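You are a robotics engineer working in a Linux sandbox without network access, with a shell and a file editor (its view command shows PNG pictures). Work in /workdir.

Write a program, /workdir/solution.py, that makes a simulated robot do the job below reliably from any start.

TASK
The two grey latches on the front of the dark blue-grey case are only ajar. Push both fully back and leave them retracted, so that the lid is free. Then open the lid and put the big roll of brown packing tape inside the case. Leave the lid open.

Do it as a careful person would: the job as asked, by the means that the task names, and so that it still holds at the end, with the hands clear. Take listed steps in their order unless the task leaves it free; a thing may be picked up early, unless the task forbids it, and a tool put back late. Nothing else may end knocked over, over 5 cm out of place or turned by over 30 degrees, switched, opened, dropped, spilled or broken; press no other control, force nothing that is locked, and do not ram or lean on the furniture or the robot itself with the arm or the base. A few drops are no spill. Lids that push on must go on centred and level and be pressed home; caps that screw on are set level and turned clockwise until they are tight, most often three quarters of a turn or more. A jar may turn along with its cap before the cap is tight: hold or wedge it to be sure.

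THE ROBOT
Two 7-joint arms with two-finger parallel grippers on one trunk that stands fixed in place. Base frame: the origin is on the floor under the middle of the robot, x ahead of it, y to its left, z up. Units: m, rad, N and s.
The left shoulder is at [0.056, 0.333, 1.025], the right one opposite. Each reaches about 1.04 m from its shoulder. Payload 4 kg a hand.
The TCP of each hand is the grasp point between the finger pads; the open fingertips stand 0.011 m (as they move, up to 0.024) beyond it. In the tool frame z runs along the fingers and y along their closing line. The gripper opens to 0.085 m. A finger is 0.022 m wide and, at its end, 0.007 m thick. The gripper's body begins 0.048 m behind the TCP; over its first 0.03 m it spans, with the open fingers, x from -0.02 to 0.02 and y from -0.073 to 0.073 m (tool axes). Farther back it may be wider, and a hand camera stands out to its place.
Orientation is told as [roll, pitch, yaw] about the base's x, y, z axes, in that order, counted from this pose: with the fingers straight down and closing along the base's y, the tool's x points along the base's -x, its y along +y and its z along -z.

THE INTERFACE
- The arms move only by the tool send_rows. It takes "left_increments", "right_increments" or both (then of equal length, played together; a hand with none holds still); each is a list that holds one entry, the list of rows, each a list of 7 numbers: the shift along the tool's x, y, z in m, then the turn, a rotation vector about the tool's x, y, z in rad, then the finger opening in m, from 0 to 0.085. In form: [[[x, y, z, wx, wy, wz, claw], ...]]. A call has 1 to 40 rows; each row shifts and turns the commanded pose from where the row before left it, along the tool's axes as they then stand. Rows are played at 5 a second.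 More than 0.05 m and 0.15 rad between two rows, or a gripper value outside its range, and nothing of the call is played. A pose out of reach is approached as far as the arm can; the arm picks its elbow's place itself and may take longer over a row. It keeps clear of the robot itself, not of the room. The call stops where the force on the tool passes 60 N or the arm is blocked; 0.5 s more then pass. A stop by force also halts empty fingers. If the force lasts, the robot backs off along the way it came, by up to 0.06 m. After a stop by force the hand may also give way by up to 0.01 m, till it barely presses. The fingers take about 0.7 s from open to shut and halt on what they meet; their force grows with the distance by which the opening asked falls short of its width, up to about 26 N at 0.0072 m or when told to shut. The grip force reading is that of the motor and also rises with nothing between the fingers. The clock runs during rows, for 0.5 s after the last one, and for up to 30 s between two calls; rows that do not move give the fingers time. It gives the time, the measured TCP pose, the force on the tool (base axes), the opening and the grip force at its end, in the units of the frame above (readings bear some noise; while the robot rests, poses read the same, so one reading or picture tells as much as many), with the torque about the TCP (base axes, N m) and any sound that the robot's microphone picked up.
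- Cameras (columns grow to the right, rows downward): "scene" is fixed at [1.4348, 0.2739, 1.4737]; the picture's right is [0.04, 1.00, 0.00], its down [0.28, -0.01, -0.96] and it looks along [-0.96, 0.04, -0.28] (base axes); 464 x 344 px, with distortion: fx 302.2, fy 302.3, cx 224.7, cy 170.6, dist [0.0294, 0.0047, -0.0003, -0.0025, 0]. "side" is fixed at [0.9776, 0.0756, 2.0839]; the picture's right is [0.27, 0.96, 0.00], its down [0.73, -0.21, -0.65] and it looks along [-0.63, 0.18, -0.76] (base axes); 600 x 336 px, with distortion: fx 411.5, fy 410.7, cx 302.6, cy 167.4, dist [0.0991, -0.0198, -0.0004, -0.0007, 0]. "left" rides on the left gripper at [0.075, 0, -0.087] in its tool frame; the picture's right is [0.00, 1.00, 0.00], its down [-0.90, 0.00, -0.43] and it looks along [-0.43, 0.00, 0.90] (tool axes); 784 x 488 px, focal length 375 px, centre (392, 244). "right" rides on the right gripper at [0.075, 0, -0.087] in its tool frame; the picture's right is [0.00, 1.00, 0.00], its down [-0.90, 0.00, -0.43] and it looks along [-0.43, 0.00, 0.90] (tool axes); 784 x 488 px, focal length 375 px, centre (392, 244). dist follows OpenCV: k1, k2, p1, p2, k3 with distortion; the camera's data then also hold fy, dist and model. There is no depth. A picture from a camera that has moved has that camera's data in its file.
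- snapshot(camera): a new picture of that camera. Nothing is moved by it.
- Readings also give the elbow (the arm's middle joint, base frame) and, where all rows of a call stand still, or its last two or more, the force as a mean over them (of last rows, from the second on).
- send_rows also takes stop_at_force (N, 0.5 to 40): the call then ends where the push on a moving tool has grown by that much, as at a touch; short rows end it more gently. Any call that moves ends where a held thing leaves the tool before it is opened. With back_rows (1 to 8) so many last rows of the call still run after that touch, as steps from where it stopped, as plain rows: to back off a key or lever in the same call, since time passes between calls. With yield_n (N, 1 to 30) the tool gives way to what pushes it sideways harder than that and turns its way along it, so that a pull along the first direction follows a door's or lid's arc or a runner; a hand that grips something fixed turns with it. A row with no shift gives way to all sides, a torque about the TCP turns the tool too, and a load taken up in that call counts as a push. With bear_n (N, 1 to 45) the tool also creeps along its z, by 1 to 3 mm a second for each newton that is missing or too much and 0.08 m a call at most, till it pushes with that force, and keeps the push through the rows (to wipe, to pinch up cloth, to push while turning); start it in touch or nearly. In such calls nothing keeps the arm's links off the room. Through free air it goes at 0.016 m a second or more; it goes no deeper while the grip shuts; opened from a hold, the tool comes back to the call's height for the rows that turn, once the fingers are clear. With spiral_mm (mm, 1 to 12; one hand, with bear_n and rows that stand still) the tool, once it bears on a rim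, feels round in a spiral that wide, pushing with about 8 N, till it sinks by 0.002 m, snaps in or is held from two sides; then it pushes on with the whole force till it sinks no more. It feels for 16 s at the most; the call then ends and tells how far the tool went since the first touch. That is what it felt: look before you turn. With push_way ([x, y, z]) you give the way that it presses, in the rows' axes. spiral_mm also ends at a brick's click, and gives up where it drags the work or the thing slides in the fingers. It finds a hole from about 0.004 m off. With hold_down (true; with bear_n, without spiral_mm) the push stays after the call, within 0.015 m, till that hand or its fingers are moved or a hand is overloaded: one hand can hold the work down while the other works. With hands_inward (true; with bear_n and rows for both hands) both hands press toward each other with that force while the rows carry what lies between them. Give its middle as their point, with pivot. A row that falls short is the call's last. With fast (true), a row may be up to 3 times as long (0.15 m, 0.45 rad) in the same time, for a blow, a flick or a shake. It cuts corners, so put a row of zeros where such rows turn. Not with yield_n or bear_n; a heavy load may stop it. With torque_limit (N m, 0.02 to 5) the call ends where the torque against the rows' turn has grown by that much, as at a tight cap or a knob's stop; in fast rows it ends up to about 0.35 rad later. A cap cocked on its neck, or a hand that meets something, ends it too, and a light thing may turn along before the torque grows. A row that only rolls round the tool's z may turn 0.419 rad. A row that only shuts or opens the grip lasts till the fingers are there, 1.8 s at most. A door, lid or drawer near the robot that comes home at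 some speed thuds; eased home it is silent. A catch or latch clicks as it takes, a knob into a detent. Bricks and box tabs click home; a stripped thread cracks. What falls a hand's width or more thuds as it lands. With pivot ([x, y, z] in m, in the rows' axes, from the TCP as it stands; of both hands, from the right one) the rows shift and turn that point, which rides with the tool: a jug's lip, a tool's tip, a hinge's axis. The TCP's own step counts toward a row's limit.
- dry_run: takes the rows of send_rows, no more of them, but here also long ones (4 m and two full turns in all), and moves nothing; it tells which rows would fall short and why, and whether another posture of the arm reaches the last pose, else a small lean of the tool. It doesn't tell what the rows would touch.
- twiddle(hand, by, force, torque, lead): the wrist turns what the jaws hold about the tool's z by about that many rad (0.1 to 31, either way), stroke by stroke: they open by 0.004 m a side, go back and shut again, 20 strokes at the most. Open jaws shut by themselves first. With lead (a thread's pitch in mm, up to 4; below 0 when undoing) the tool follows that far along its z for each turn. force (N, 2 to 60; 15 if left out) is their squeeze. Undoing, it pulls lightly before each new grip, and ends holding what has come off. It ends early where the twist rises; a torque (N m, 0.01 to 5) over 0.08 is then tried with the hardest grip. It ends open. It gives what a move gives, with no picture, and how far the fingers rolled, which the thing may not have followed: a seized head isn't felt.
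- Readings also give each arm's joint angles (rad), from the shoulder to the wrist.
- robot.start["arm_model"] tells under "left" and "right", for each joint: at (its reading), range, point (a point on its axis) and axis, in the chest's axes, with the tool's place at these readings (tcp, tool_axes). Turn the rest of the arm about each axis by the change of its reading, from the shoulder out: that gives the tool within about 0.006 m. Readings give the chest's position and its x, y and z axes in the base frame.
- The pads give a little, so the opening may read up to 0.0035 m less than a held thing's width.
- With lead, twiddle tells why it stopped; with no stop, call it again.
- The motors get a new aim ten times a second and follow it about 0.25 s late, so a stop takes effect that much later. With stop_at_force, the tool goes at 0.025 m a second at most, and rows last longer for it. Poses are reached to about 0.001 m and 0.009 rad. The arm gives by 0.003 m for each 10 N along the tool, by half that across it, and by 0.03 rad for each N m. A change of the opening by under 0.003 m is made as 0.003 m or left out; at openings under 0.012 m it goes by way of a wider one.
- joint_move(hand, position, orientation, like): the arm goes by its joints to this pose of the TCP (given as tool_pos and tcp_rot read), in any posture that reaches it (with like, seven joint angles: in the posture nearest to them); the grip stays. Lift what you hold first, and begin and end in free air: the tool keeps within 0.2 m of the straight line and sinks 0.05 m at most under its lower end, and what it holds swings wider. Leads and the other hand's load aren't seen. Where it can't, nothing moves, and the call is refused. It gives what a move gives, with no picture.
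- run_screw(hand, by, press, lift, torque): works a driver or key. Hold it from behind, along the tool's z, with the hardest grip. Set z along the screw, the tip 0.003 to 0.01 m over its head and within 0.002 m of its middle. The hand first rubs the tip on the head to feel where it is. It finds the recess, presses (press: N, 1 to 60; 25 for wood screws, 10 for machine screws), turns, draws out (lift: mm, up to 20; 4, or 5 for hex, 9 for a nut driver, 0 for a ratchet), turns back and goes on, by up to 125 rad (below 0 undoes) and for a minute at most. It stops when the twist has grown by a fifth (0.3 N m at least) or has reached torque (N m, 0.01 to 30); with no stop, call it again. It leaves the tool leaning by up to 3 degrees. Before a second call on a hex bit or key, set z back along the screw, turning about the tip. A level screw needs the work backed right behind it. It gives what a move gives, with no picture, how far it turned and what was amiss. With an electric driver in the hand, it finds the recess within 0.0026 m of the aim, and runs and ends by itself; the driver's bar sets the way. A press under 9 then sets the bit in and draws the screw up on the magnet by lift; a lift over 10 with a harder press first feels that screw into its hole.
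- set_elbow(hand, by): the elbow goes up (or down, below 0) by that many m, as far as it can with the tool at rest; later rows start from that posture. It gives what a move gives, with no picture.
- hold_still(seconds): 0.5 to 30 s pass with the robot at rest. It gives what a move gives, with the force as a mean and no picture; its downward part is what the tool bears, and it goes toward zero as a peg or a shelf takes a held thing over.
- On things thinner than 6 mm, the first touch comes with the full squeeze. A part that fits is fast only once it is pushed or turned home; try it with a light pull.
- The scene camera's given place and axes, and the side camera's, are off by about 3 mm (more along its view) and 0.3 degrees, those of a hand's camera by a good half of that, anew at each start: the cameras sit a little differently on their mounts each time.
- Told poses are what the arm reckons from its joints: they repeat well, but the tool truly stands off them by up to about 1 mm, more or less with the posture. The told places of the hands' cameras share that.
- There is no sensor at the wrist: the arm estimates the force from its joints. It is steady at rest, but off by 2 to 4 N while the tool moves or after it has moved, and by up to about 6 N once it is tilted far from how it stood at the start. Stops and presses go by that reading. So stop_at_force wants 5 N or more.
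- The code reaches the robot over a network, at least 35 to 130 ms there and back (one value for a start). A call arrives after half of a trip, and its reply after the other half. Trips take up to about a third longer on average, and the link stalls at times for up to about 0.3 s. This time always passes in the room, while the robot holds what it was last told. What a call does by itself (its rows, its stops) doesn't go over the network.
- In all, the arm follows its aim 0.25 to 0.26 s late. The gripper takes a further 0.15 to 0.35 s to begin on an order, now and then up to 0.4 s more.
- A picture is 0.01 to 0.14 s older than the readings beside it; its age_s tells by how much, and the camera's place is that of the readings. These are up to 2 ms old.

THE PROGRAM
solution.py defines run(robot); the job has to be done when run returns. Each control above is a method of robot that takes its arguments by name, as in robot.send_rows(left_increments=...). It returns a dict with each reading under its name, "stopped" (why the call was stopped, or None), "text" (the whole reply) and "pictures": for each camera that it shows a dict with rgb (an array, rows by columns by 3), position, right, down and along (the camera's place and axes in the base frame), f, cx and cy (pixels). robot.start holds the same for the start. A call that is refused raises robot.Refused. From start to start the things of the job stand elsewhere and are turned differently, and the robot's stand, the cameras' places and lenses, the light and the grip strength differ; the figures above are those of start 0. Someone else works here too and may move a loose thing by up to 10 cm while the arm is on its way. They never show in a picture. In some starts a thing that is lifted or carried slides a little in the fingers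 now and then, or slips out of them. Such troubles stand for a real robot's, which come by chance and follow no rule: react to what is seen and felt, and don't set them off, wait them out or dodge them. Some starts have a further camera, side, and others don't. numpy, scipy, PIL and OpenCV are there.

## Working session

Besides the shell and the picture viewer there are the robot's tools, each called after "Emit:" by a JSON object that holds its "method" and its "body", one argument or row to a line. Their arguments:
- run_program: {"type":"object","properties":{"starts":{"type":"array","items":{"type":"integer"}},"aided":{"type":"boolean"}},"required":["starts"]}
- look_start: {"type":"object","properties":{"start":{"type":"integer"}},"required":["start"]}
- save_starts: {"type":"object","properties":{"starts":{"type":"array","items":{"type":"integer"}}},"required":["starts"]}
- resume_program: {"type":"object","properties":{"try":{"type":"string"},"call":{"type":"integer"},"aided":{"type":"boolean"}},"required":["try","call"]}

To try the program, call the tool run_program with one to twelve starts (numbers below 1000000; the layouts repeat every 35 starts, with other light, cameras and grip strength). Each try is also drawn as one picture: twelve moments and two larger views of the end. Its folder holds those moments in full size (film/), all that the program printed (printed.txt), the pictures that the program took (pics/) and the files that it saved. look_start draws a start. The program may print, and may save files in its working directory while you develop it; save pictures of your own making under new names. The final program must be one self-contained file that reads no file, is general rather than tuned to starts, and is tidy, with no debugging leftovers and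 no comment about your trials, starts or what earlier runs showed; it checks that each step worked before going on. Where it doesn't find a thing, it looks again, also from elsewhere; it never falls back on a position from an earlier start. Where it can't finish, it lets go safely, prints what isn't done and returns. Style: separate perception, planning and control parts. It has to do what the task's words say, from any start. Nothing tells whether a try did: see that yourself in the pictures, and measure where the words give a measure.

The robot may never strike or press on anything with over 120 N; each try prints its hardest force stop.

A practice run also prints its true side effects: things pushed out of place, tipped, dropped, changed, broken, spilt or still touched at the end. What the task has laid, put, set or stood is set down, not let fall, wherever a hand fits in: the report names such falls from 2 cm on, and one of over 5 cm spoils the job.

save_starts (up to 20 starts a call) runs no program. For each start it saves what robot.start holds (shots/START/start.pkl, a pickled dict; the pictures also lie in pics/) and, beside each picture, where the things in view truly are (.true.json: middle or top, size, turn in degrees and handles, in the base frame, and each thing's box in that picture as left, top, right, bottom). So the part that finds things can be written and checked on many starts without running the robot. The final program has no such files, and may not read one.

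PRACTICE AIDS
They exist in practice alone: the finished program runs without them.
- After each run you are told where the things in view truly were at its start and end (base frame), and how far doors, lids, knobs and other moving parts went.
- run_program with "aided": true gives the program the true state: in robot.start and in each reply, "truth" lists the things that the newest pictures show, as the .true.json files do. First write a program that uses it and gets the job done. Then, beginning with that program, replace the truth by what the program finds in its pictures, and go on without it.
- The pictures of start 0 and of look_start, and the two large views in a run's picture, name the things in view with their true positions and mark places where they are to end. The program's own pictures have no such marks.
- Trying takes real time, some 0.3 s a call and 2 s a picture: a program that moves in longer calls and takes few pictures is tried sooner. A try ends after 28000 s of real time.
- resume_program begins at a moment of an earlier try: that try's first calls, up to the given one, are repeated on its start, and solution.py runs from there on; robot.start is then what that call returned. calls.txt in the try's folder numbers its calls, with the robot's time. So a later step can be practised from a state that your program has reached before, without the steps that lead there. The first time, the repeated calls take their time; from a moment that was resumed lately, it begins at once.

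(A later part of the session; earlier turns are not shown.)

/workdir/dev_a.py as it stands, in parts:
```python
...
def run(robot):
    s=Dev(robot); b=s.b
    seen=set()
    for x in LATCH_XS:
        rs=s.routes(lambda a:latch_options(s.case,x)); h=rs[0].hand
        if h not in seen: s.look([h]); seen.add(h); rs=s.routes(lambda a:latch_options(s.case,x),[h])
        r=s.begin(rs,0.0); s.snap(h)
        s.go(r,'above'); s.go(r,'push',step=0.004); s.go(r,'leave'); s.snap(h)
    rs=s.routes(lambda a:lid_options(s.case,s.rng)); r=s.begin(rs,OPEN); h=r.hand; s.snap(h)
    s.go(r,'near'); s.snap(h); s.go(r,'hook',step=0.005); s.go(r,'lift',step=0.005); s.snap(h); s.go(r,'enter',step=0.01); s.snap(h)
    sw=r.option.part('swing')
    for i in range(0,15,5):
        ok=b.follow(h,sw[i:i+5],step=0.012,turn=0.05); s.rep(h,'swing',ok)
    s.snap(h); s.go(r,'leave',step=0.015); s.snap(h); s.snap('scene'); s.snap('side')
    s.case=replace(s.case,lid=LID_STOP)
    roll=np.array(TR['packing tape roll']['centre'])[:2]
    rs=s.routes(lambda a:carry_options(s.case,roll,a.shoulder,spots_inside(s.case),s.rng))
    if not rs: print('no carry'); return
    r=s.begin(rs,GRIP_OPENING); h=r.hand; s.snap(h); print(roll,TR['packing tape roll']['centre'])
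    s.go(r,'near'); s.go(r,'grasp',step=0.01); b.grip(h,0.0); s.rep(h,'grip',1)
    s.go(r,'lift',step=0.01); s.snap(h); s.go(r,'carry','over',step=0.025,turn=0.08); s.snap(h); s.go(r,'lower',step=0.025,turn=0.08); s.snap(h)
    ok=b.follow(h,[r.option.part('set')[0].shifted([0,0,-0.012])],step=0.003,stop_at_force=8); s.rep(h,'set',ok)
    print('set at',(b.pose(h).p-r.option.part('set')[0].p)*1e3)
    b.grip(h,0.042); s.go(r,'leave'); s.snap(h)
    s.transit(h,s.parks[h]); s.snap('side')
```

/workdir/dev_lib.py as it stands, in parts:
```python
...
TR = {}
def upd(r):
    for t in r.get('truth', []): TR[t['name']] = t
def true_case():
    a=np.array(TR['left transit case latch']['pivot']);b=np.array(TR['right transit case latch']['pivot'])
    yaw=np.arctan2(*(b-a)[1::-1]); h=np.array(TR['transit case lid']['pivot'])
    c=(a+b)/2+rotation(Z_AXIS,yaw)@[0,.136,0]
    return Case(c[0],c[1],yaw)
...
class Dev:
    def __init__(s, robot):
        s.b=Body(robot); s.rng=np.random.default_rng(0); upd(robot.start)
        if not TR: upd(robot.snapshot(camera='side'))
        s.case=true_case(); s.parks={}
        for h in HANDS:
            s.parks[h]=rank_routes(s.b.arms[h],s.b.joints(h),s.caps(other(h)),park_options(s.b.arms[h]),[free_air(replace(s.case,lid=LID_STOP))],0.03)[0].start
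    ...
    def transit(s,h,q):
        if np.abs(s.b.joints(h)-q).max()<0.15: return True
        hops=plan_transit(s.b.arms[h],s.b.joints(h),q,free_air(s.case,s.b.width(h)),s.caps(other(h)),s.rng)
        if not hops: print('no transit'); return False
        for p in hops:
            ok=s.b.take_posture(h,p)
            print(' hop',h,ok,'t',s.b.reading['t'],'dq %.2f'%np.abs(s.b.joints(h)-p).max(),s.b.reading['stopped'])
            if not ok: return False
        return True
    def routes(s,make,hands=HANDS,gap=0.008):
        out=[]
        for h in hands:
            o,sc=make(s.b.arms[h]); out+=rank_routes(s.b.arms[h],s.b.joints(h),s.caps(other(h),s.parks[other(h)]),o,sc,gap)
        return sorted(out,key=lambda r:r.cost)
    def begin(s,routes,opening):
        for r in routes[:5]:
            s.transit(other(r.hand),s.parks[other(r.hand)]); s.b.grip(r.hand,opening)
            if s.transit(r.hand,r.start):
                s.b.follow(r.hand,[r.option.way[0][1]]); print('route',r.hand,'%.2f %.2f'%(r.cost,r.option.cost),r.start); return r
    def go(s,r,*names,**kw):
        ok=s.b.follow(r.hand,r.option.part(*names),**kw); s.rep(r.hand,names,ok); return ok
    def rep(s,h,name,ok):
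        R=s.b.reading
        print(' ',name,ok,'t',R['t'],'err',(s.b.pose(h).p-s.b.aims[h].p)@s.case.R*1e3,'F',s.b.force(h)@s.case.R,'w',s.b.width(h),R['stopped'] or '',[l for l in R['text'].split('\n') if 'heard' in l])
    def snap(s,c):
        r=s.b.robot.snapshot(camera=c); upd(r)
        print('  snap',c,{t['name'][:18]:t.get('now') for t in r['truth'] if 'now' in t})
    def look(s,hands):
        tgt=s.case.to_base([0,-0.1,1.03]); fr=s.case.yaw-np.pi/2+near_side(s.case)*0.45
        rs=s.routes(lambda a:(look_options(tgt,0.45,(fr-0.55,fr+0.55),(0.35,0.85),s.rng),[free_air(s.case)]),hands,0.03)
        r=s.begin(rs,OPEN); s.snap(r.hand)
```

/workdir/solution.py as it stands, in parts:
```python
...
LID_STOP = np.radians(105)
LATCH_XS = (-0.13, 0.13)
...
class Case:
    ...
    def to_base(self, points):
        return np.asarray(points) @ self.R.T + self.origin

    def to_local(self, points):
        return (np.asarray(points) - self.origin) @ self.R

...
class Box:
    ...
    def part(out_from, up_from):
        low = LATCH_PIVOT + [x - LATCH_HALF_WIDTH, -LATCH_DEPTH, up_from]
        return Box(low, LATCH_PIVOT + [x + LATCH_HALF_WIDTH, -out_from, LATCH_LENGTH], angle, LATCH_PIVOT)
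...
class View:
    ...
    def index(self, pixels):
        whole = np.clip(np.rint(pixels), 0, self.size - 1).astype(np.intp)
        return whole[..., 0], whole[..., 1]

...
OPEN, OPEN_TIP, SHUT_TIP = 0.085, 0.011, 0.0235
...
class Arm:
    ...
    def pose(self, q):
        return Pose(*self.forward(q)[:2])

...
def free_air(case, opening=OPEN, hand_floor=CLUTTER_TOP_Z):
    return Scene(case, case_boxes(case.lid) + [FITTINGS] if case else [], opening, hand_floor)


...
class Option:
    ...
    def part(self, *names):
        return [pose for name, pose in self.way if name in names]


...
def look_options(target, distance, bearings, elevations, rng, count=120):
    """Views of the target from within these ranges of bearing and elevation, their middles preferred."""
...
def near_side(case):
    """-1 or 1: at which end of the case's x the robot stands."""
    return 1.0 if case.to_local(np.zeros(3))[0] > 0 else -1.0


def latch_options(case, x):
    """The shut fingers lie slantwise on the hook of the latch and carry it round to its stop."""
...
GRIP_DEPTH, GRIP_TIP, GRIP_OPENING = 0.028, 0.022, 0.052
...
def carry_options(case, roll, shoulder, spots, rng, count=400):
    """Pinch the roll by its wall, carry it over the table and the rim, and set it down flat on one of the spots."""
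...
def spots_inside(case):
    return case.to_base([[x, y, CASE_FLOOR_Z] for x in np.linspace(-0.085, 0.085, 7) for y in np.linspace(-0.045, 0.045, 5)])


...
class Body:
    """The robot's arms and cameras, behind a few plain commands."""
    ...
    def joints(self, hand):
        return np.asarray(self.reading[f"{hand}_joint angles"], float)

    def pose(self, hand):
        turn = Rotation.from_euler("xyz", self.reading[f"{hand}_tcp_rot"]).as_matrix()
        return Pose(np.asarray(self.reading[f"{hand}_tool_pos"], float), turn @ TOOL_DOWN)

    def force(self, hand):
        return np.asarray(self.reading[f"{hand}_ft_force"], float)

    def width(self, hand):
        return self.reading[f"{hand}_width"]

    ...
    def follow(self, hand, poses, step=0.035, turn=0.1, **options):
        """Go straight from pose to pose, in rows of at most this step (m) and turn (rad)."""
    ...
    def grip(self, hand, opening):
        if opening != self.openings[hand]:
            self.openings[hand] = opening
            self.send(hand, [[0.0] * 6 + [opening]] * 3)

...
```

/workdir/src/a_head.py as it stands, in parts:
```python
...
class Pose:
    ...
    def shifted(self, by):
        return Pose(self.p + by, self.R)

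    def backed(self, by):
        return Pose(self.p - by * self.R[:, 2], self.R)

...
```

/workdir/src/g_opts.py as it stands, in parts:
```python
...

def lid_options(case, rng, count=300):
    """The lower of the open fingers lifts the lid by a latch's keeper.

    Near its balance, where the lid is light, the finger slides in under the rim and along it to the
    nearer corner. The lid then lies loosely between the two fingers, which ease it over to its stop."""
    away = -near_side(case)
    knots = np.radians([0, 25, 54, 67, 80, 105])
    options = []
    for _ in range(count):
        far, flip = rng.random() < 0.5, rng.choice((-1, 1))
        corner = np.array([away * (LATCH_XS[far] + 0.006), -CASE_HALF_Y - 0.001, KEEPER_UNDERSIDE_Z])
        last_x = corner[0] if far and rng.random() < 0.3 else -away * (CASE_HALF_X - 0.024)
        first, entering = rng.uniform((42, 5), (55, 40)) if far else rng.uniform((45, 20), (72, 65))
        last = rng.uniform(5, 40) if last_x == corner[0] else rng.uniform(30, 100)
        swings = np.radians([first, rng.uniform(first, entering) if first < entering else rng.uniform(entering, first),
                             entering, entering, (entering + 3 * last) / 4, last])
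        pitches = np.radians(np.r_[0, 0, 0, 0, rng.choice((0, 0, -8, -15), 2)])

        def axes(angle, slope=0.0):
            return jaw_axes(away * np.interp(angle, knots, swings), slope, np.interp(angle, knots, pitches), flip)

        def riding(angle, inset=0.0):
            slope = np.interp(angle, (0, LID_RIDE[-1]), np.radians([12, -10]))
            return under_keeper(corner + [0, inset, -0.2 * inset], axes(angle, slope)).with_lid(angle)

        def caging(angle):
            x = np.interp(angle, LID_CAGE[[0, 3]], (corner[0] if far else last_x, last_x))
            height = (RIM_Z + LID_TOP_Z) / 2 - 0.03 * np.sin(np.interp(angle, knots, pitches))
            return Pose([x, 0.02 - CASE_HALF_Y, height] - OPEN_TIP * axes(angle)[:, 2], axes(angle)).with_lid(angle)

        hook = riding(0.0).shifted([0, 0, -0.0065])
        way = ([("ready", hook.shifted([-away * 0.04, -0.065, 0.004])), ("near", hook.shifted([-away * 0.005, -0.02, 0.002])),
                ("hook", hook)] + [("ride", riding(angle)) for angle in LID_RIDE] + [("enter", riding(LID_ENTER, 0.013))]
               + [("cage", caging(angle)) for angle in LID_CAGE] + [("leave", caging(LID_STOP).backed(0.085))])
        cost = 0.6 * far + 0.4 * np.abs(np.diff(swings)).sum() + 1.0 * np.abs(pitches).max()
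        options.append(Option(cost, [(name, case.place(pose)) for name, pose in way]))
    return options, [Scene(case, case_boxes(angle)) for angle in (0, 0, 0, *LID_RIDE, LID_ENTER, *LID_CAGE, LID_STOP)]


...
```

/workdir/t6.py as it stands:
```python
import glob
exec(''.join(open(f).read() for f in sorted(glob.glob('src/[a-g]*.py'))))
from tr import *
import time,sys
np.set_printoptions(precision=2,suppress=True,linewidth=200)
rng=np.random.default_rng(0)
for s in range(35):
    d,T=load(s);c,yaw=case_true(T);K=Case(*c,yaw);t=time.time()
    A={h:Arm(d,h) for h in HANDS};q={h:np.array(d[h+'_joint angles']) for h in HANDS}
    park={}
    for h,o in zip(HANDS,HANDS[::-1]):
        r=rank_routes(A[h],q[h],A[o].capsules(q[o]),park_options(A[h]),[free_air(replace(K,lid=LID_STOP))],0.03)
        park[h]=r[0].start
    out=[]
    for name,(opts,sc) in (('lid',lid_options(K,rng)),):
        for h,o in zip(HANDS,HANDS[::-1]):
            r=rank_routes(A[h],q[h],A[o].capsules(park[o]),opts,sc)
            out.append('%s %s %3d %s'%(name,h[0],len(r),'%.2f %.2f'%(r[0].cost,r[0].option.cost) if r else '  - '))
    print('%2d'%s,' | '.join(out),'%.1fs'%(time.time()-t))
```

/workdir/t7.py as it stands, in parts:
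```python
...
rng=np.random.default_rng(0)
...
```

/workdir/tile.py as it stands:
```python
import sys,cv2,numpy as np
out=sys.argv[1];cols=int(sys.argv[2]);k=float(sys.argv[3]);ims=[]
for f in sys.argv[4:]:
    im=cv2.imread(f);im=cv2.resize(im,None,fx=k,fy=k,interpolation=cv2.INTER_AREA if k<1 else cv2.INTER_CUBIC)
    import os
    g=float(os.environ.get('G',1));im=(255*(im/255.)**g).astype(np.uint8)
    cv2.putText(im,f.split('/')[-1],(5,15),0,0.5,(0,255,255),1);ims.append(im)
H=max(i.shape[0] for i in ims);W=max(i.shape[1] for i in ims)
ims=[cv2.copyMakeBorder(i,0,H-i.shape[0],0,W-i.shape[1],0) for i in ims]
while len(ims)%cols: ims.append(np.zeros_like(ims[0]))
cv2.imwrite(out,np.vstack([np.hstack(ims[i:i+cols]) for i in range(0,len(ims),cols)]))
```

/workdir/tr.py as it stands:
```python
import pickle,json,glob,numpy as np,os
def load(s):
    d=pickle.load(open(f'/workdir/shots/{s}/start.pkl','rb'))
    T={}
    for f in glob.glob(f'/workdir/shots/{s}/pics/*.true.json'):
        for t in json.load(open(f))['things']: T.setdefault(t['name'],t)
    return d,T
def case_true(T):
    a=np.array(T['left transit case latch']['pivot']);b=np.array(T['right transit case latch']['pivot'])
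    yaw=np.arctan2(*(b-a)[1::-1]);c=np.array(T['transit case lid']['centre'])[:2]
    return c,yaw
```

```bash
cd /workdir && python3 - <<'EOF'
s=open('src/g_opts.py').read()
s=s.replace("rng.uniform((42, 5), (55, 40)) if far else rng.uniform((45, 20), (72, 65))","rng.uniform((42, 10), (55, 42)) if far else rng.uniform((48, 30), (84, 84))")
s=s.replace("last = rng.uniform(5, 40) if last_x == corner[0] else rng.uniform(30, 100)","last = rng.uniform(5, 40) if last_x == corner[0] else rng.uniform(40, 100)")
s=s.replace("[first, rng.uniform(first, entering) if first < entering else rng.uniform(entering, first),","[first, first + (entering - first) * rng.random(),")
s=s.replace("hook.shifted([-away * 0.04, -0.065, 0.004])","hook.backed(0.04).shifted([0, -0.035, 0.004])")
s=s.replace("cost = 0.6 * far +","cost = 0.6 * far + 1.5 * max(swings.max(initial=0, where=knots < 1) - 1.2, 0) +")
s=s.replace("def lid_options(case, rng, count=300)","def lid_options(case, rng, count=400)")
open('src/g_opts.py','w').write(s)
EOF
python3 t6.py | sed 's/lid //g; s/  */ /g' | paste - - -; python3 t7.py 21 34
```

```text
 0 l 76 2.10 1.09 | r 0 - 1.3s	 1 l 144 1.18 0.09 | r 0 - 1.4s	 2 l 386 0.91 0.10 | r 0 - 1.7s
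 3 l 89 1.22 0.19 | r 2 3.42 0.67 1.4s	 4 l 167 1.69 0.88 | r 0 - 1.5s	 5 l 158 1.10 0.34 | r 0 - 1.5s
 6 l 195 1.05 0.44 | r 0 - 1.6s	 7 l 39 1.95 1.43 | r 0 - 1.5s	 8 l 220 0.90 0.03 | r 0 - 1.6s
 9 l 82 1.25 0.03 | r 1 4.00 1.41 1.4s	10 l 90 1.90 1.01 | r 0 - 1.4s	11 l 212 1.23 0.09 | r 17 2.05 0.52 1.5s
12 l 80 1.18 0.21 | r 0 - 1.3s	13 l 236 0.96 0.12 | r 0 - 1.7s	14 l 0 - | r 41 2.63 1.05 1.2s
15 l 152 0.97 0.02 | r 0 - 1.5s	16 l 56 1.44 0.20 | r 0 - 1.3s	17 l 85 1.41 0.16 | r 0 - 1.3s
18 l 241 1.09 0.31 | r 0 - 1.6s	19 l 123 1.35 0.15 | r 0 - 1.4s	20 l 23 1.46 0.17 | r 0 - 1.2s
21 l 19 1.65 0.31 | r 0 - 1.2s	22 l 111 1.06 0.31 | r 0 - 1.4s	23 l 451 1.04 0.10 | r 0 - 1.9s
24 l 102 1.00 0.20 | r 0 - 1.4s	25 l 32 1.55 0.32 | r 0 - 1.3s	26 l 196 1.02 0.11 | r 0 - 1.6s
27 l 255 0.94 0.06 | r 3 2.95 0.71 1.7s	28 l 14 1.58 0.30 | r 0 - 1.2s	29 l 330 1.11 0.36 | r 0 - 1.7s
30 l 250 1.10 0.10 | r 0 - 1.6s	31 l 213 1.64 0.83 | r 0 - 1.5s	32 l 278 0.97 0.08 | r 13 2.84 0.69 1.5s
33 l 278 1.00 0.18 | r 0 - 1.4s	34 l 10 2.07 0.76 | r 0 - 1.0s	
21 left [-0.97  0.01] 23
    ready0:e14 j0 r7[0 0 0 0 0 0 7] g219 /300
    hook2:e0 j0 r0[0 0 0 0 0 0 0] g27 /60
    ride9:e0 j0 r2[0 0 0 0 0 0 2] g0 /33
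    ride10:e0 j0 r2[0 0 0 0 0 0 2] g0 /31
    cage15:e1 j0 r0[0 0 0 0 0 0 0] g0 /29
    cage17:e0 j3 r0[0 0 0 0 0 0 0] g0 /28
    cage18:e0 j0 r1[0 0 0 0 0 0 1] g0 /25
    cage21:e0 j0 r1[0 0 0 0 1 0 0] g0 /24
21 right [-0.5  -0.45] 0
    ride7:e1 j0 r0[0 0 0 0 0 0 0] g0 /5
    ride8:e1 j0 r0[0 0 0 0 0 0 0] g0 /4
    cage12:e0 j0 r3[0 0 0 3 0 0 0] g0 /3
34 left [-0.98  0.04] 9
    ready0:e9 j0 r14[ 0  0  0  0  0  0 14] g190 /255
    hook2:e0 j0 r0[0 0 0 0 0 0 0] g27 /42
    ride9:e0 j0 r2[0 0 0 0 0 0 2] g0 /15
    ride10:e0 j0 r2[0 0 0 0 0 0 2] g0 /13
    cage15:e1 j0 r0[0 0 0 0 0 0 0] g0 /11
    cage16:e1 j0 r0[0 0 0 0 0 0 0] g0 /10
34 right [-0.52 -0.42] 0
    near1:e0 j0 r0[0 0 0 0 0 0 0] g5 /5
[-3.05 -2.2  -3.05  0.03 -3.05 -2.04 -3.05] [3.05 2.2  3.05 2.53 3.05 2.04 3.05]
```

```bash
cd /workdir && python3 - <<'EOF'
s=open('dev_lib.py').read()
s=s.replace("            print(' hop',h,ok,'t',s.b.reading['t'],'dq %.2f'%np.abs(s.b.joints(h)-p).max(),s.b.reading['stopped'])","            if not ok or np.abs(s.b.joints(h)-p).max()>0.1: print(' hop',h,ok,'dq %.2f'%np.abs(s.b.joints(h)-p).max(),s.b.reading['stopped'])")
s=s.replace("print('route',r.hand,'%.2f %.2f'%(r.cost,r.option.cost),r.start)","print('route',r.hand,'%.2f %.2f'%(r.cost,r.option.cost))")
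s=s[:s.index('    def rep(')]+'''    def rep(s,h,name,ok):
        R=s.b.reading; e=(s.b.pose(h).p-s.b.aims[h].p)@s.case.R*1e3; heard=[l for l in R['text'].split('\\n') if 'heard' in l]
        if not ok or np.abs(e).max()>2.5 or heard: print(' ',name,ok,'err',e.round(1),'F',(s.b.force(h)@s.case.R).round(0),(R['stopped'] or '')[:60],heard)
    def snap(s,c,tag=''):
        r=s.b.robot.snapshot(camera=c); upd(r); K=true_case()
        s.log.append((tag,c,r['pictures'][c],s.b.reading,dict(TR)))
        import pickle; pickle.dump(s.log,open('log.pkl','wb'))
        if tag in ('ride','enter','cage','lidleft','L'): print('  ',tag,[t.get('now') for t in TR.values() if 'now' in t],(s.case.to_local([K.x,K.y,0])[:2]*1e3).round(0),'%.1f'%np.degrees(K.yaw-s.case.yaw))
    def look(s,hands):
        tgt=s.case.to_base([0,-0.1,1.03]); fr=s.case.yaw-np.pi/2+near_side(s.case)*0.45
        rs=s.routes(lambda a:(look_options(tgt,0.45,(fr-0.55,fr+0.55),(0.35,0.85),s.rng),[free_air(s.case)]),hands,0.03)
        if not rs: print('no look'); return
        r=s.begin(rs,OPEN); s.snap(r.hand,'look')
'''
s=s.replace("s.b=Body(robot);","s.log=[]; s.b=Body(robot);")
open('dev_lib.py','w').write(s)
EOF
cat > dev_b.py <<'EOF'
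def run(robot):
    s=Dev(robot); b=s.b
    seen=set()
    for x in LATCH_XS:
        rs=s.routes(lambda a:latch_options(s.case,x)); h=rs[0].hand
        if h not in seen: s.look([h]); seen.add(h); rs=s.routes(lambda a:latch_options(s.case,x),[h])
        r=s.begin(rs,0.0); s.snap(h,'latchready')
        s.go(r,'above'); s.go(r,'push',step=0.004); s.go(r,'leave'); s.snap(h,'latchleft')
    h=s.routes(lambda a:lid_options(s.case,s.rng))[0].hand; s.look([h])
    rs=s.routes(lambda a:lid_options(s.case,s.rng),[h]); r=s.begin(rs,OPEN); h=r.hand; s.snap(h,'lidready')
    s.go(r,'near'); s.go(r,'hook',step=0.005); s.go(r,'ride',step=0.012,turn=.05); s.snap(h,'ride'); s.go(r,'enter',step=0.008)
    cg=r.option.part('cage')
    ok=b.follow(h,cg[:4],step=0.012,turn=0.05); s.rep(h,'cage',ok); s.snap(h,'enter')
    ok=b.follow(h,cg[4:],step=0.012,turn=0.05); s.rep(h,'cage',ok)
    s.go(r,'leave',step=0.015); s.snap(h,'lidleft'); s.snap('scene','open'); s.snap('side','open')
    s.case=replace(s.case,lid=LID_STOP)
    roll=np.array(TR['packing tape roll']['centre'])[:2]
    rs=s.routes(lambda a:carry_options(s.case,roll,a.shoulder,spots_inside(s.case),s.rng))
    if not rs: print('no carry'); return
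    r=s.begin(rs,GRIP_OPENING); h=r.hand; s.snap(h,'rollready'); print(roll,TR['packing tape roll']['centre'])
    if np.linalg.norm(roll-TR['packing tape roll']['centre'][:2])>.003:
        roll=np.array(TR['packing tape roll']['centre'])[:2]
        r=s.begin(s.routes(lambda a:carry_options(s.case,roll,a.shoulder,spots_inside(s.case),s.rng)),GRIP_OPENING); h=r.hand; s.snap(h,'rollready')
    s.go(r,'near'); s.go(r,'grasp',step=0.01); b.grip(h,0.0); print('w',b.width(h))
    s.go(r,'lift',step=0.01); s.go(r,'carry','over',step=0.025,turn=0.08); s.snap(h,'over'); s.go(r,'lower',step=0.025,turn=0.08)
    ok=b.follow(h,[r.option.part('set')[0].shifted([0,0,-0.012])],step=0.003,stop_at_force=8)
    print('set at',ok,(b.pose(h).p-r.option.part('set')[0].p)*1e3,b.width(h))
    b.grip(h,0.042); s.go(r,'leave'); s.snap(h,'rollleft')
    s.transit(h,s.parks[h]); s.snap('side','L')
EOF
cat src/[a-h]*.py dev_lib.py dev_b.py > solution.py
```

```text
(no output)
```

Emit:
{"method": "run_program", "body": {
  "starts": [7,14,21,34,28],
  "aided": true
}}

```text
start 7: the program ran to its end; ended at 135 s after 59 calls; force stops 0; side effects: none; picture: runs/012_start7/film.png
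truly, at the start (base frame, m): left transit case latch middle [0.201, 0.6, 1.035], turned to 25.0 degrees (shut 0.0, open 80.0); right transit case latch middle [0.385, 0.784, 1.035], turned to 25.0 degrees (shut 0.0, open 80.0); transit case lid middle [0.185, 0.799, 1.102], turned to -0.0 degrees (shut 0.0, open 105.0); packing tape roll middle [0.473, 0.354, 0.824], turned 69.0 degrees; transit case middle [0.19, 0.794, 0.925], turned 45.0 degrees
truly, at the end (base frame, m): left transit case latch middle [0.203, 0.597, 1.016], turned to 80.0 degrees (shut 0.0, open 80.0); right transit case latch middle [0.387, 0.781, 1.016], turned to 80.0 degrees (shut 0.0, open 80.0); transit case lid middle [0.028, 0.955, 1.168], turned to 105.0 degrees (shut 0.0, open 105.0); packing tape roll middle [0.131, 0.81, 0.832], turned 128.0 degrees; transit case middle [0.189, 0.794, 0.925], turned 45.0 degrees
truly, parts that move: left transit case latch turns from 0 (shut) to 80 (open) degrees: 25 at the start, 25 to 80 on the way, 80 at the end; right transit case latch turns from 0 (shut) to 80 (open) degrees: 25 at the start, 25 to 80 on the way, 80 at the end; transit case lid turns from 0 (shut) to 105 (open) degrees: -0 at the start, -0 to 105 on the way, 105 at the end
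 hop right True dq 0.12 None
route left 0.46 0.18
route left 0.63 0.52
  ('push',) True err [ 0.7  0.4 10.8] F [ 1.  6. 24.]  []
route left 0.73 0.63
  ('push',) True err [-0.1  0.  10.3] F [ 0.  3. 14.]  []
route left 0.17 0.03
route left 1.86 1.31
   ride [80.0, 80.0, 49.6] [0. 0.] 0.0
  ('enter',) True err [ 1.3 -5.3  3.4] F [ 4. -2.  2.]  []
   enter [80.0, 80.0, 69.1] [-1. -0.] -0.2
   lidleft [80.0, 80.0, 105.0] [-1. -0.] -0.2
route left 0.61 0.31
[0.473 0.354] [0.473, 0.354, 0.824]
w 0.0196
  ('carry', 'over') True err [-3.2  1.4 -1.3] F [ 1.  1. -2.]  []
  ('lower',) True err [-3.1  0.6 -1.7] F [ 0.  0. -2.]  []
set at False [-2.628 -1.043  2.3  ] 0.0196
   L [80.0, 80.0, 105.0] [-1. -0.] -0.2

start 14: the program ran to its end; ended at 142 s after 60 calls; force stops 2, the hardest at 95 N; side effects: transit case was pushed out of place; bin was pushed out of place; picture: runs/012_start14/film.png
truly, at the start (base frame, m): left transit case latch middle [0.259, -0.647, 1.035], turned to 25.0 degrees (shut 0.0, open 80.0); right transit case latch middle [0.227, -0.905, 1.035], turned to 25.0 degrees (shut 0.0, open 80.0); transit case lid middle [0.394, -0.795, 1.102], turned to -0.0 degrees (shut 0.0, open 105.0); packing tape roll middle [0.068, -0.708, 0.824], turned 135.0 degrees; transit case middle [0.388, -0.794, 0.925], turned -97.0 degrees
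truly, at the end (base frame, m): left transit case latch middle [0.369, -0.684, 1.016], turned to 80.0 degrees (shut 0.0, open 80.0); right transit case latch middle [0.349, -0.943, 1.016], turned to 80.0 degrees (shut 0.0, open 80.0); transit case lid middle [0.735, -0.843, 1.168], turned to 105.0 degrees (shut 0.0, open 105.0); packing tape roll middle [0.117, -0.79, 0.824], turned 146.0 degrees; transit case middle [0.507, -0.825, 0.925], turned -94.0 degrees
truly, parts that move: left transit case latch turns from 0 (shut) to 80 (open) degrees: 25 at the start, 25 to 80 on the way, 80 at the end; right transit case latch turns from 0 (shut) to 80 (open) degrees: 25 at the start, 25 to 80 on the way, 80 at the end; transit case lid turns from 0 (shut) to 105 (open) degrees: -0 at the start, -0 to 105 on the way, 105 at the end
route right 0.42 0.16
route right 0.73 0.63
  ('push',) True err [ 0.4  0.6 10.8] F [-4.  4. 29.]  []
route right 0.60 0.52
  ('push',) True err [ 0.2 -3.8  8.7] F [-2. -4. 15.]  []
route right 0.30 0.13
route right 2.58 1.14
   ride [80.0, 80.0, 49.2] [0. 0.] 0.0
  ('enter',) True err [ 0.1 -4.4  5.6] F [ 2. -6.  4.]  []
   enter [80.0, 80.0, 69.1] [0. 0.] 0.0
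   lidleft [80.0, 80.0, 105.0] [0. 0.] 0.0
 hop right True dq 2.80 None
route right 0.46 0.25
[ 0.068 -0.708] [0.068, -0.708, 0.824]
w 0.0209
  ('carry', 'over') False err [0. 0. 0.] F [ 1. -1. -2.] stopped in row 12 (right hand): the held thing left the tool ['heard: thud']
  ('lower',) False err [0. 0. 0.] F [-0. -1. -1.] stopped in row 10 (right hand): the force on the tool passed []
set at False [-112.093   13.175  211.   ] 0.0
  ('leave',) False err [0. 0. 0.] F [-0.  1. -2.] stopped in row 4 (right hand): the force on the tool passed  []
   L [80.0, 80.0, 105.0] [ 16. 123.] 2.7

start 21: the program ran to its end; ended at 131 s after 59 calls; force stops 2, the hardest at 91 N; side effects: transit case was pushed out of place; picture: runs/012_start21/film.png
truly, at the start (base frame, m): left transit case latch middle [0.534, -0.378, 1.035], turned to 25.0 degrees (shut 0.0, open 80.0); right transit case latch middle [0.718, -0.562, 1.035], turned to 25.0 degrees (shut 0.0, open 80.0); transit case lid middle [0.733, -0.363, 1.102], turned to -0.0 degrees (shut 0.0, open 105.0); packing tape roll middle [0.621, -0.614, 0.824], turned 76.0 degrees; transit case middle [0.729, -0.367, 0.925], turned -45.0 degrees
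truly, at the end (base frame, m): left transit case latch middle [0.641, -0.204, 1.016], turned to 80.0 degrees (shut 0.0, open 80.0); right transit case latch middle [0.775, -0.426, 1.016], turned to 80.0 degrees (shut 0.0, open 80.0); transit case lid middle [1.031, -0.12, 1.168], turned to 105.0 degrees (shut 0.0, open 105.0); packing tape roll middle [0.579, -0.587, 0.824], turned 98.0 degrees; transit case middle [0.835, -0.238, 0.925], turned -59.0 degrees
truly, parts that move: left transit case latch turns from 0 (shut) to 80 (open) degrees: 25 at the start, 25 to 80 on the way, 80 at the end; right transit case latch turns from 0 (shut) to 80 (open) degrees: 25 at the start, 25 to 80 on the way, 80 at the end; transit case lid turns from 0 (shut) to 105 (open) degrees: -0 at the start, -0 to 105 on the way, 105 at the end
route right 0.09 0.03
route right 0.82 0.52
  ('push',) True err [ 0.7 -0.1 10.5] F [-3. -3. 30.]  []
route right 0.65 0.52
  ('push',) True err [ 0.3  0.7 10. ] F [-1. -0. 15.]  []
no look
 hop right True dq 0.11 None
route left 1.56 0.31
   ride [80.0, 80.0, 49.3] [0. 0.] 0.0
  ('enter',) True err [-1.1 -5.2  6.3] F [ 3. -6.  4.]  []
   enter [80.0, 80.0, 68.8] [-2.  1.] -0.6
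   lidleft [80.0, 80.0, 105.0] [-2.  1.] -0.6
route right 0.87 0.71
[ 0.621 -0.614] [0.621, -0.614, 0.824]
w 0.0208
  ('carry', 'over') False err [0. 0. 0.] F [0. 0. 0.] stopped in row 9 (right hand): the held thing left the tool; ['heard: thud']
  ('lower',) False err [0. 0. 0.] F [-2. -5.  5.] stopped in row 17 (right hand): the force on the tool passed []
set at False [ -1.558 -10.004 176.5  ] 0.0
  ('leave',) False err [0. 0. 0.] F [-4. -7.  3.] stopped in row 4 (right hand): the force on the tool passed  []
   L [80.0, 80.0, 105.0] [-15. 166.] -13.9

start 34: the program ran to its end; ended at 130 s after 62 calls; force stops 0; side effects: none; picture: runs/012_start34/film.png
truly, at the start (base frame, m): left transit case latch middle [0.528, -0.411, 1.035], turned to 25.0 degrees (shut 0.0, open 80.0); right transit case latch middle [0.711, -0.595, 1.035], turned to 25.0 degrees (shut 0.0, open 80.0); transit case lid middle [0.727, -0.396, 1.102], turned to -0.0 degrees (shut 0.0, open 105.0); packing tape roll middle [0.371, -0.59, 0.824], turned 18.0 degrees; transit case middle [0.722, -0.401, 0.925], turned -45.0 degrees
truly, at the end (base frame, m): left transit case latch middle [0.521, -0.364, 1.016], turned to 80.0 degrees (shut 0.0, open 80.0); right transit case latch middle [0.684, -0.567, 1.016], turned to 80.0 degrees (shut 0.0, open 80.0); transit case lid middle [0.897, -0.231, 1.168], turned to 105.0 degrees (shut 0.0, open 105.0); packing tape roll middle [0.727, -0.395, 0.832], turned 37.0 degrees; transit case middle [0.719, -0.373, 0.925], turned -51.0 degrees
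truly, parts that move: left transit case latch turns from 0 (shut) to 80 (open) degrees: 25 at the start, 25 to 80 on the way, 80 at the end; right transit case latch turns from 0 (shut) to 80 (open) degrees: 25 at the start, 25 to 80 on the way, 80 at the end; transit case lid turns from 0 (shut) to 105 (open) degrees: -0 at the start, -0 to 105 on the way, 105 at the end
 hop left True dq 0.10 None
route right 0.11 0.03
route right 0.78 0.52
  ('push',) True err [-1.2 -0.1 11. ] F [-3.  3. 21.]  []
route right 0.94 0.63
  ('push',) True err [-0.7  1.4 10.7] F [-2.  1. 14.]  []
no look
 hop right True dq 0.19 None
route left 1.77 0.42
   ride [80.0, 80.0, 49.5] [0. 0.] 0.0
  ('enter',) True err [-1.  -7.2  8.4] F [ 5. -8.  1.]  []
   enter [80.0, 80.0, 62.3] [-21.  18.] -6.9
  cage True err [-0.3  5.  -2.1] F [ 2.  3. -3.]  []
   lidleft [80.0, 80.0, 105.0] [-21.  17.] -6.4
route right 0.70 0.45
[ 0.371 -0.59 ] [0.371, -0.59, 0.824]
w 0.02
set at False [0.162 0.489 2.1  ] 0.02
 hop right True dq 0.11 None
   L [80.0, 80.0, 105.0] [-21.  17.] -6.4

start 28: the program ran to its end; ended at 128 s after 59 calls; force stops 1, the hardest at 60 N; side effects: transit case was pushed out of place; picture: runs/012_start28/film.png
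truly, at the start (base frame, m): left transit case latch middle [0.555, -0.408, 1.035], turned to 25.0 degrees (shut 0.0, open 80.0); right transit case latch middle [0.726, -0.604, 1.035], turned to 25.0 degrees (shut 0.0, open 80.0); transit case lid middle [0.755, -0.406, 1.102], turned to -0.0 degrees (shut 0.0, open 105.0); packing tape roll middle [0.367, -0.665, 0.824], turned -148.0 degrees; transit case middle [0.75, -0.41, 0.925], turned -49.0 degrees
truly, at the end (base frame, m): left transit case latch middle [0.701, -0.264, 1.016], turned to 80.0 degrees (shut 0.0, open 80.0); right transit case latch middle [0.821, -0.494, 1.016], turned to 80.0 degrees (shut 0.0, open 80.0); transit case lid middle [1.095, -0.205, 1.168], turned to 105.0 degrees (shut 0.0, open 105.0); packing tape roll middle [0.459, -0.622, 0.824], turned -125.0 degrees; transit case middle [0.893, -0.31, 0.925], turned -62.0 degrees
truly, parts that move: left transit case latch turns from 0 (shut) to 80 (open) degrees: 25 at the start, 25 to 80 on the way, 80 at the end; right transit case latch turns from 0 (shut) to 80 (open) degrees: 25 at the start, 25 to 80 on the way, 80 at the end; transit case lid turns from 0 (shut) to 105 (open) degrees: -0 at the start, -0 to 105 on the way, 105 at the end
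 hop left True dq 0.14 None
route right 0.09 0.03
route right 0.82 0.52
  ('push',) True err [ 0.3  0.7 10.9] F [-3. -1. 29.]  []
route right 0.70 0.63
  ('push',) True err [ 0.5 -2.4  9.3] F [-4. -6. 14.]  []
no look
 hop right True dq 0.15 None
route left 1.48 0.32
   ride [80.0, 80.0, 49.8] [0. 0.] 0.0
  ('enter',) True err [-2.5 -6.5  8.5] F [ 3. -9.  4.]  []
   enter [80.0, 80.0, 69.4] [-1.  0.] -0.5
  cage True err [-2.6  0.3 -0.5] F [ 1. -2.  0.]  []
  ('leave',) True err [-2.9 -0.2 -0.8] F [ 1. -1. -2.]  []
   lidleft [80.0, 80.0, 105.0] [-1.  0.] -0.5
 hop left True dq 0.19 None
route right 0.86 0.69
[ 0.367 -0.665] [0.367, -0.665, 0.824]
w 0.0198
  ('carry', 'over') False err [0. 0. 0.] F [ 0. -0.  0.] stopped in row 10 (right hand): the held thing left the tool []
  ('lower',) False err [0. 0. 0.] F [ 0. -0. -0.] stopped in row 18 (right hand): the force on the tool passed []
set at False [ -2.869  -3.285 150.3  ] 0.0
   L [80.0, 80.0, 105.0] [ 21. 173.] -13.7
```

```bash
cd /workdir && tail -22 runs/012_start14/calls.txt | tr '\n' ';'; echo; tail -18 runs/012_start28/calls.txt | tr '\n' ';'; echo; tail -18 runs/012_start21/calls.txt | tr '\n' ';'; ls runs/012_start14 runs/012_start14/film; G=0.7 python3 tile.py v/a.png 3 0.6 $(for s in 14 21 28; do ls runs/012_start$s/pics/*_right.png | tail -3 | head -2;  ls runs/012_start$s/pics/*_side.png | tail -1; done)
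```

```text
39 86.6 s snapshot;40 86.8 s snapshot;41 90.8 s send_rows;42 94.0 s joint_move;43 101.8 s joint_move;44 107.6 s joint_move;45 111.5 s joint_move;46 112.4 s send_rows;47 112.5 s snapshot;48 113.8 s send_rows;49 115.5 s send_rows;50 117.3 s send_rows;51 118.7 s send_rows;52 121.6 s send_rows;53 121.7 s snapshot;54 124.3 s send_rows;55 125.8 s send_rows;56 127.8 s send_rows;57 129.1 s send_rows;58 129.2 s snapshot;59 141.9 s joint_move;60 142.0 s snapshot;
42 98.0 s send_rows;43 102.8 s joint_move;44 103.5 s send_rows;45 103.6 s snapshot;46 104.8 s send_rows;47 106.3 s send_rows;48 108.1 s send_rows;49 109.3 s send_rows;50 111.7 s send_rows;51 111.8 s snapshot;52 115.9 s send_rows;53 117.5 s send_rows;54 119.3 s send_rows;55 122.1 s send_rows;56 122.1 s snapshot;57 125.0 s joint_move;58 128.0 s joint_move;59 128.0 s snapshot;
42 101.2 s send_rows;43 105.9 s joint_move;44 106.8 s send_rows;45 106.9 s snapshot;46 108.2 s send_rows;47 109.8 s send_rows;48 111.7 s send_rows;49 112.9 s send_rows;50 115.3 s send_rows;51 115.5 s snapshot;52 119.6 s send_rows;53 121.0 s send_rows;54 123.0 s send_rows;55 124.3 s send_rows;56 124.4 s snapshot;57 127.6 s joint_move;58 130.7 s joint_move;59 130.9 s snapshot;runs/012_start14:
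calls.txt
film
film.png
log.pkl
pics
printed.txt
solution.py

runs/012_start14/film:
00_0s.png
01_15s.png
02_26s.png
03_38s.png
04_49s.png
05_63s.png
06_79s.png
07_87s.png
08_102s.png
09_114s.png
10_129s.png
11_142s.png
```

View /workdir/v/a.png

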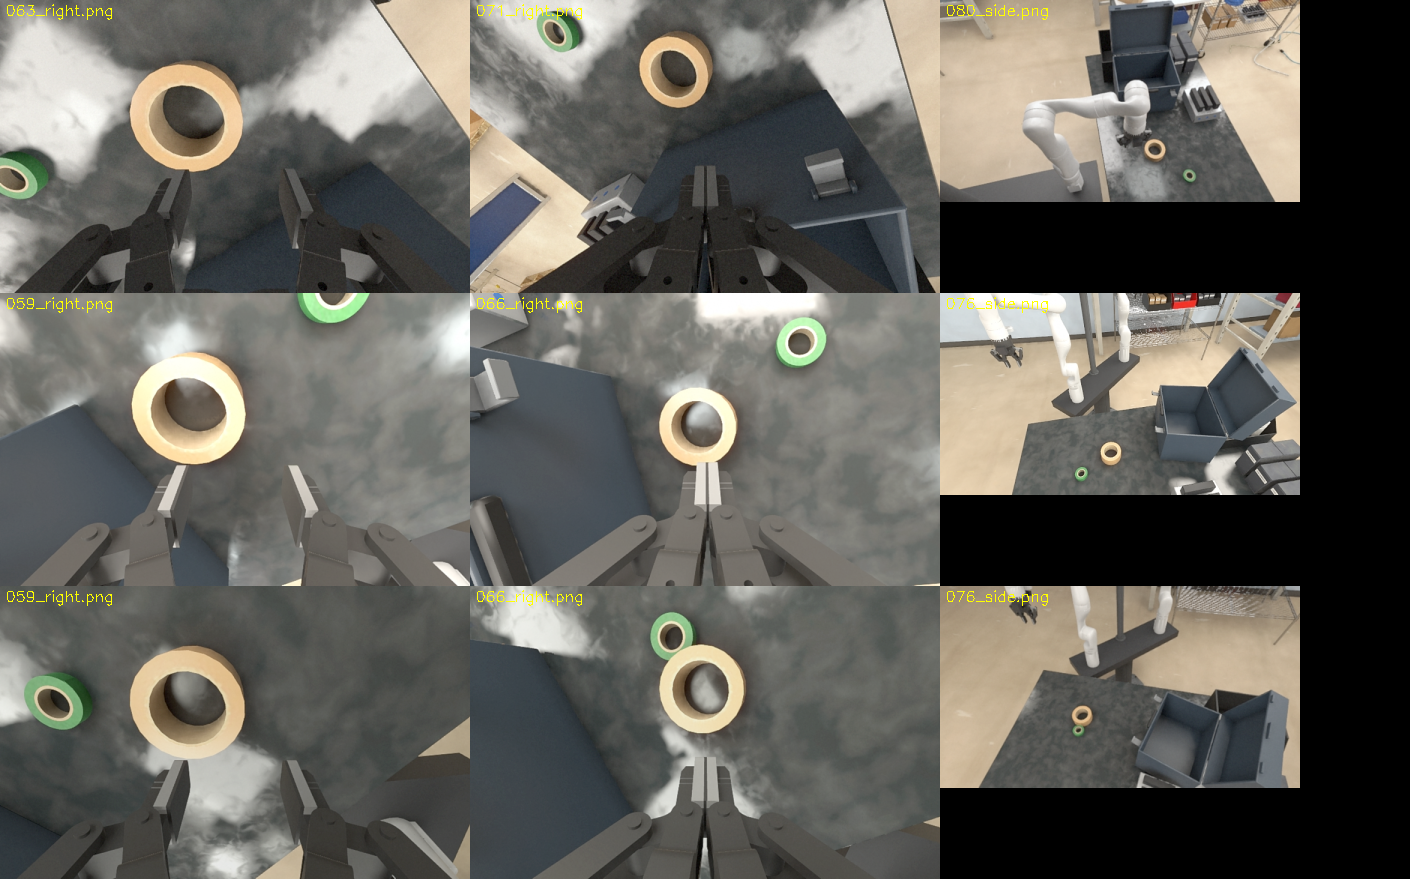

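```bash
cd /workdir && cat > dev_c.py <<'EOF'
def run(robot):
    s=Dev(robot); b=s.b; h='right'
    P=b.pose(h); G=P.backed(-0.13).shifted([0,0,-0.012])
    b.follow(h,[G.backed(0.05)]); b.follow(h,[G],step=.01); b.grip(h,0.0); print('w',b.width(h),b.reading[h+'_grasp_force'],b.pose(h).p)
    for k,dz in enumerate((0.025,0.06,0.1,0.15,0.2,0.25)):
        ok=b.follow(h,[G.shifted([0.015*k,0,dz])],step=.02); r=robot.snapshot(camera=h); upd(r); t=TR['packing tape roll']
        print(dz,ok,b.reading['t'],b.width(h),b.reading[h+'_grasp_force'],np.array(t['centre'])-b.pose(h).p,t['tilt'],b.force(h))
        if not ok: break
EOF
cat src/[a-h]*.py dev_lib.py dev_c.py > solution.py
```

```text
(no output)
```

Emit:
{"method": "resume_program", "body": {
  "try": "012_start28",
  "call": 45,
  "aided": true
}}

```text
start 28: the program ran to its end; ended at 116 s after 15 calls; force stops 0; side effects: packing tape is still touched; picture: runs/013_start28/film.png
truly, at the start (base frame, m): left transit case latch middle [0.555, -0.408, 1.035], turned to 25.0 degrees (shut 0.0, open 80.0); right transit case latch middle [0.726, -0.604, 1.035], turned to 25.0 degrees (shut 0.0, open 80.0); transit case lid middle [0.755, -0.406, 1.102], turned to -0.0 degrees (shut 0.0, open 105.0); packing tape roll middle [0.367, -0.665, 0.824], turned -148.0 degrees; transit case middle [0.75, -0.41, 0.925], turned -49.0 degrees
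truly, at the end (base frame, m): left transit case latch middle [0.552, -0.408, 1.016], turned to 80.0 degrees (shut 0.0, open 80.0); right transit case latch middle [0.721, -0.604, 1.016], turned to 80.0 degrees (shut 0.0, open 80.0); transit case lid middle [0.922, -0.26, 1.168], turned to 105.0 degrees (shut 0.0, open 105.0); packing tape roll middle [0.441, -0.665, 1.073], turned -143.0 degrees; transit case middle [0.749, -0.409, 0.925], turned -49.0 degrees; insulating tape middle [0.521, -0.681, 0.809], turned -45.0 degrees
truly, parts that move: left transit case latch turns from 0 (shut) to 80 (open) degrees: 25 at the start, 25 to 80 on the way, 80 at the end; right transit case latch turns from 0 (shut) to 80 (open) degrees: 25 at the start, 25 to 80 on the way, 80 at the end; transit case lid turns from 0 (shut) to 105 (open) degrees: -0 at the start, -0 to 105 on the way, 105 at the end
w 0.0198 33.0 [ 0.32  -0.659  0.83 ]
0.025 True 109.3 0.0198 33.0 [ 0.046 -0.006 -0.006] 0 [-0.2  0.9 -1.2]
0.06 True 110.5 0.0198 32.8 [ 0.047 -0.006 -0.005] 0 [-0.3 -0.1 -1.5]
0.1 True 111.7 0.0198 32.7 [ 0.047 -0.006 -0.005] 0 [-0.7 -0.5 -2.4]
0.15 True 112.9 0.0198 32.5 [ 0.046 -0.005 -0.005] 0 [-0.2 -0.4 -0.9]
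0.2 True 114.2 0.0179 32.7 [ 0.046 -0.005 -0.006] 0 [ 0.3  1.1 -2.3]
0.25 True 115.4 0.0179 32.8 [ 0.046 -0.005 -0.006] 0 [-0.3 -0.4 -2.2]
```

```bash
cd /workdir && sed -i 's/shifted(\[0,0,-0.012\])/shifted([0,0,0])/' dev_c.py && cat src/[a-h]*.py dev_lib.py dev_c.py > solution.py
```

```text
(no output)
```

Emit:
{"method": "resume_program", "body": {
  "try": "012_start28",
  "call": 45,
  "aided": true
}}

```text
start 28: the program ran to its end; ended at 116 s after 15 calls; force stops 0; side effects: packing tape is still touched; picture: runs/014_start28/film.png
truly, at the start (base frame, m): left transit case latch middle [0.555, -0.408, 1.035], turned to 25.0 degrees (shut 0.0, open 80.0); right transit case latch middle [0.726, -0.604, 1.035], turned to 25.0 degrees (shut 0.0, open 80.0); transit case lid middle [0.755, -0.406, 1.102], turned to -0.0 degrees (shut 0.0, open 105.0); packing tape roll middle [0.367, -0.665, 0.824], turned -148.0 degrees; transit case middle [0.75, -0.41, 0.925], turned -49.0 degrees
truly, at the end (base frame, m): left transit case latch middle [0.552, -0.408, 1.016], turned to 80.0 degrees (shut 0.0, open 80.0); right transit case latch middle [0.721, -0.604, 1.016], turned to 80.0 degrees (shut 0.0, open 80.0); transit case lid middle [0.922, -0.26, 1.168], turned to 105.0 degrees (shut 0.0, open 105.0); packing tape roll middle [0.441, -0.665, 1.069], turned -142.0 degrees; transit case middle [0.749, -0.409, 0.925], turned -49.0 degrees; insulating tape middle [0.521, -0.681, 0.809], turned -45.0 degrees
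truly, parts that move: left transit case latch turns from 0 (shut) to 80 (open) degrees: 25 at the start, 25 to 80 on the way, 80 at the end; right transit case latch turns from 0 (shut) to 80 (open) degrees: 25 at the start, 25 to 80 on the way, 80 at the end; transit case lid turns from 0 (shut) to 105 (open) degrees: -0 at the start, -0 to 105 on the way, 105 at the end
w 0.0198 33.1 [ 0.32  -0.659  0.842]
0.025 True 109.5 0.0198 32.7 [ 0.047 -0.006 -0.018] 0 [ 0.4  1.1 -2.2]
0.06 True 110.6 0.0198 32.7 [ 0.047 -0.006 -0.018] 0 [-0.6 -0.4 -1.6]
0.1 True 111.8 0.0182 33.4 [ 0.047 -0.007 -0.018] 0 [ 0.  -0.1 -2.8]
0.15 True 113.1 0.0182 33.4 [ 0.046 -0.006 -0.018] 0 [-0.7  0.  -2.1]
0.2 True 114.3 0.0179 32.5 [ 0.046 -0.005 -0.022] 0 [ 0.3  1.6 -2.8]
0.25 True 115.5 0.0179 32.7 [ 0.046 -0.005 -0.022] 0 [ 0.1 -1.1 -2.6]
```

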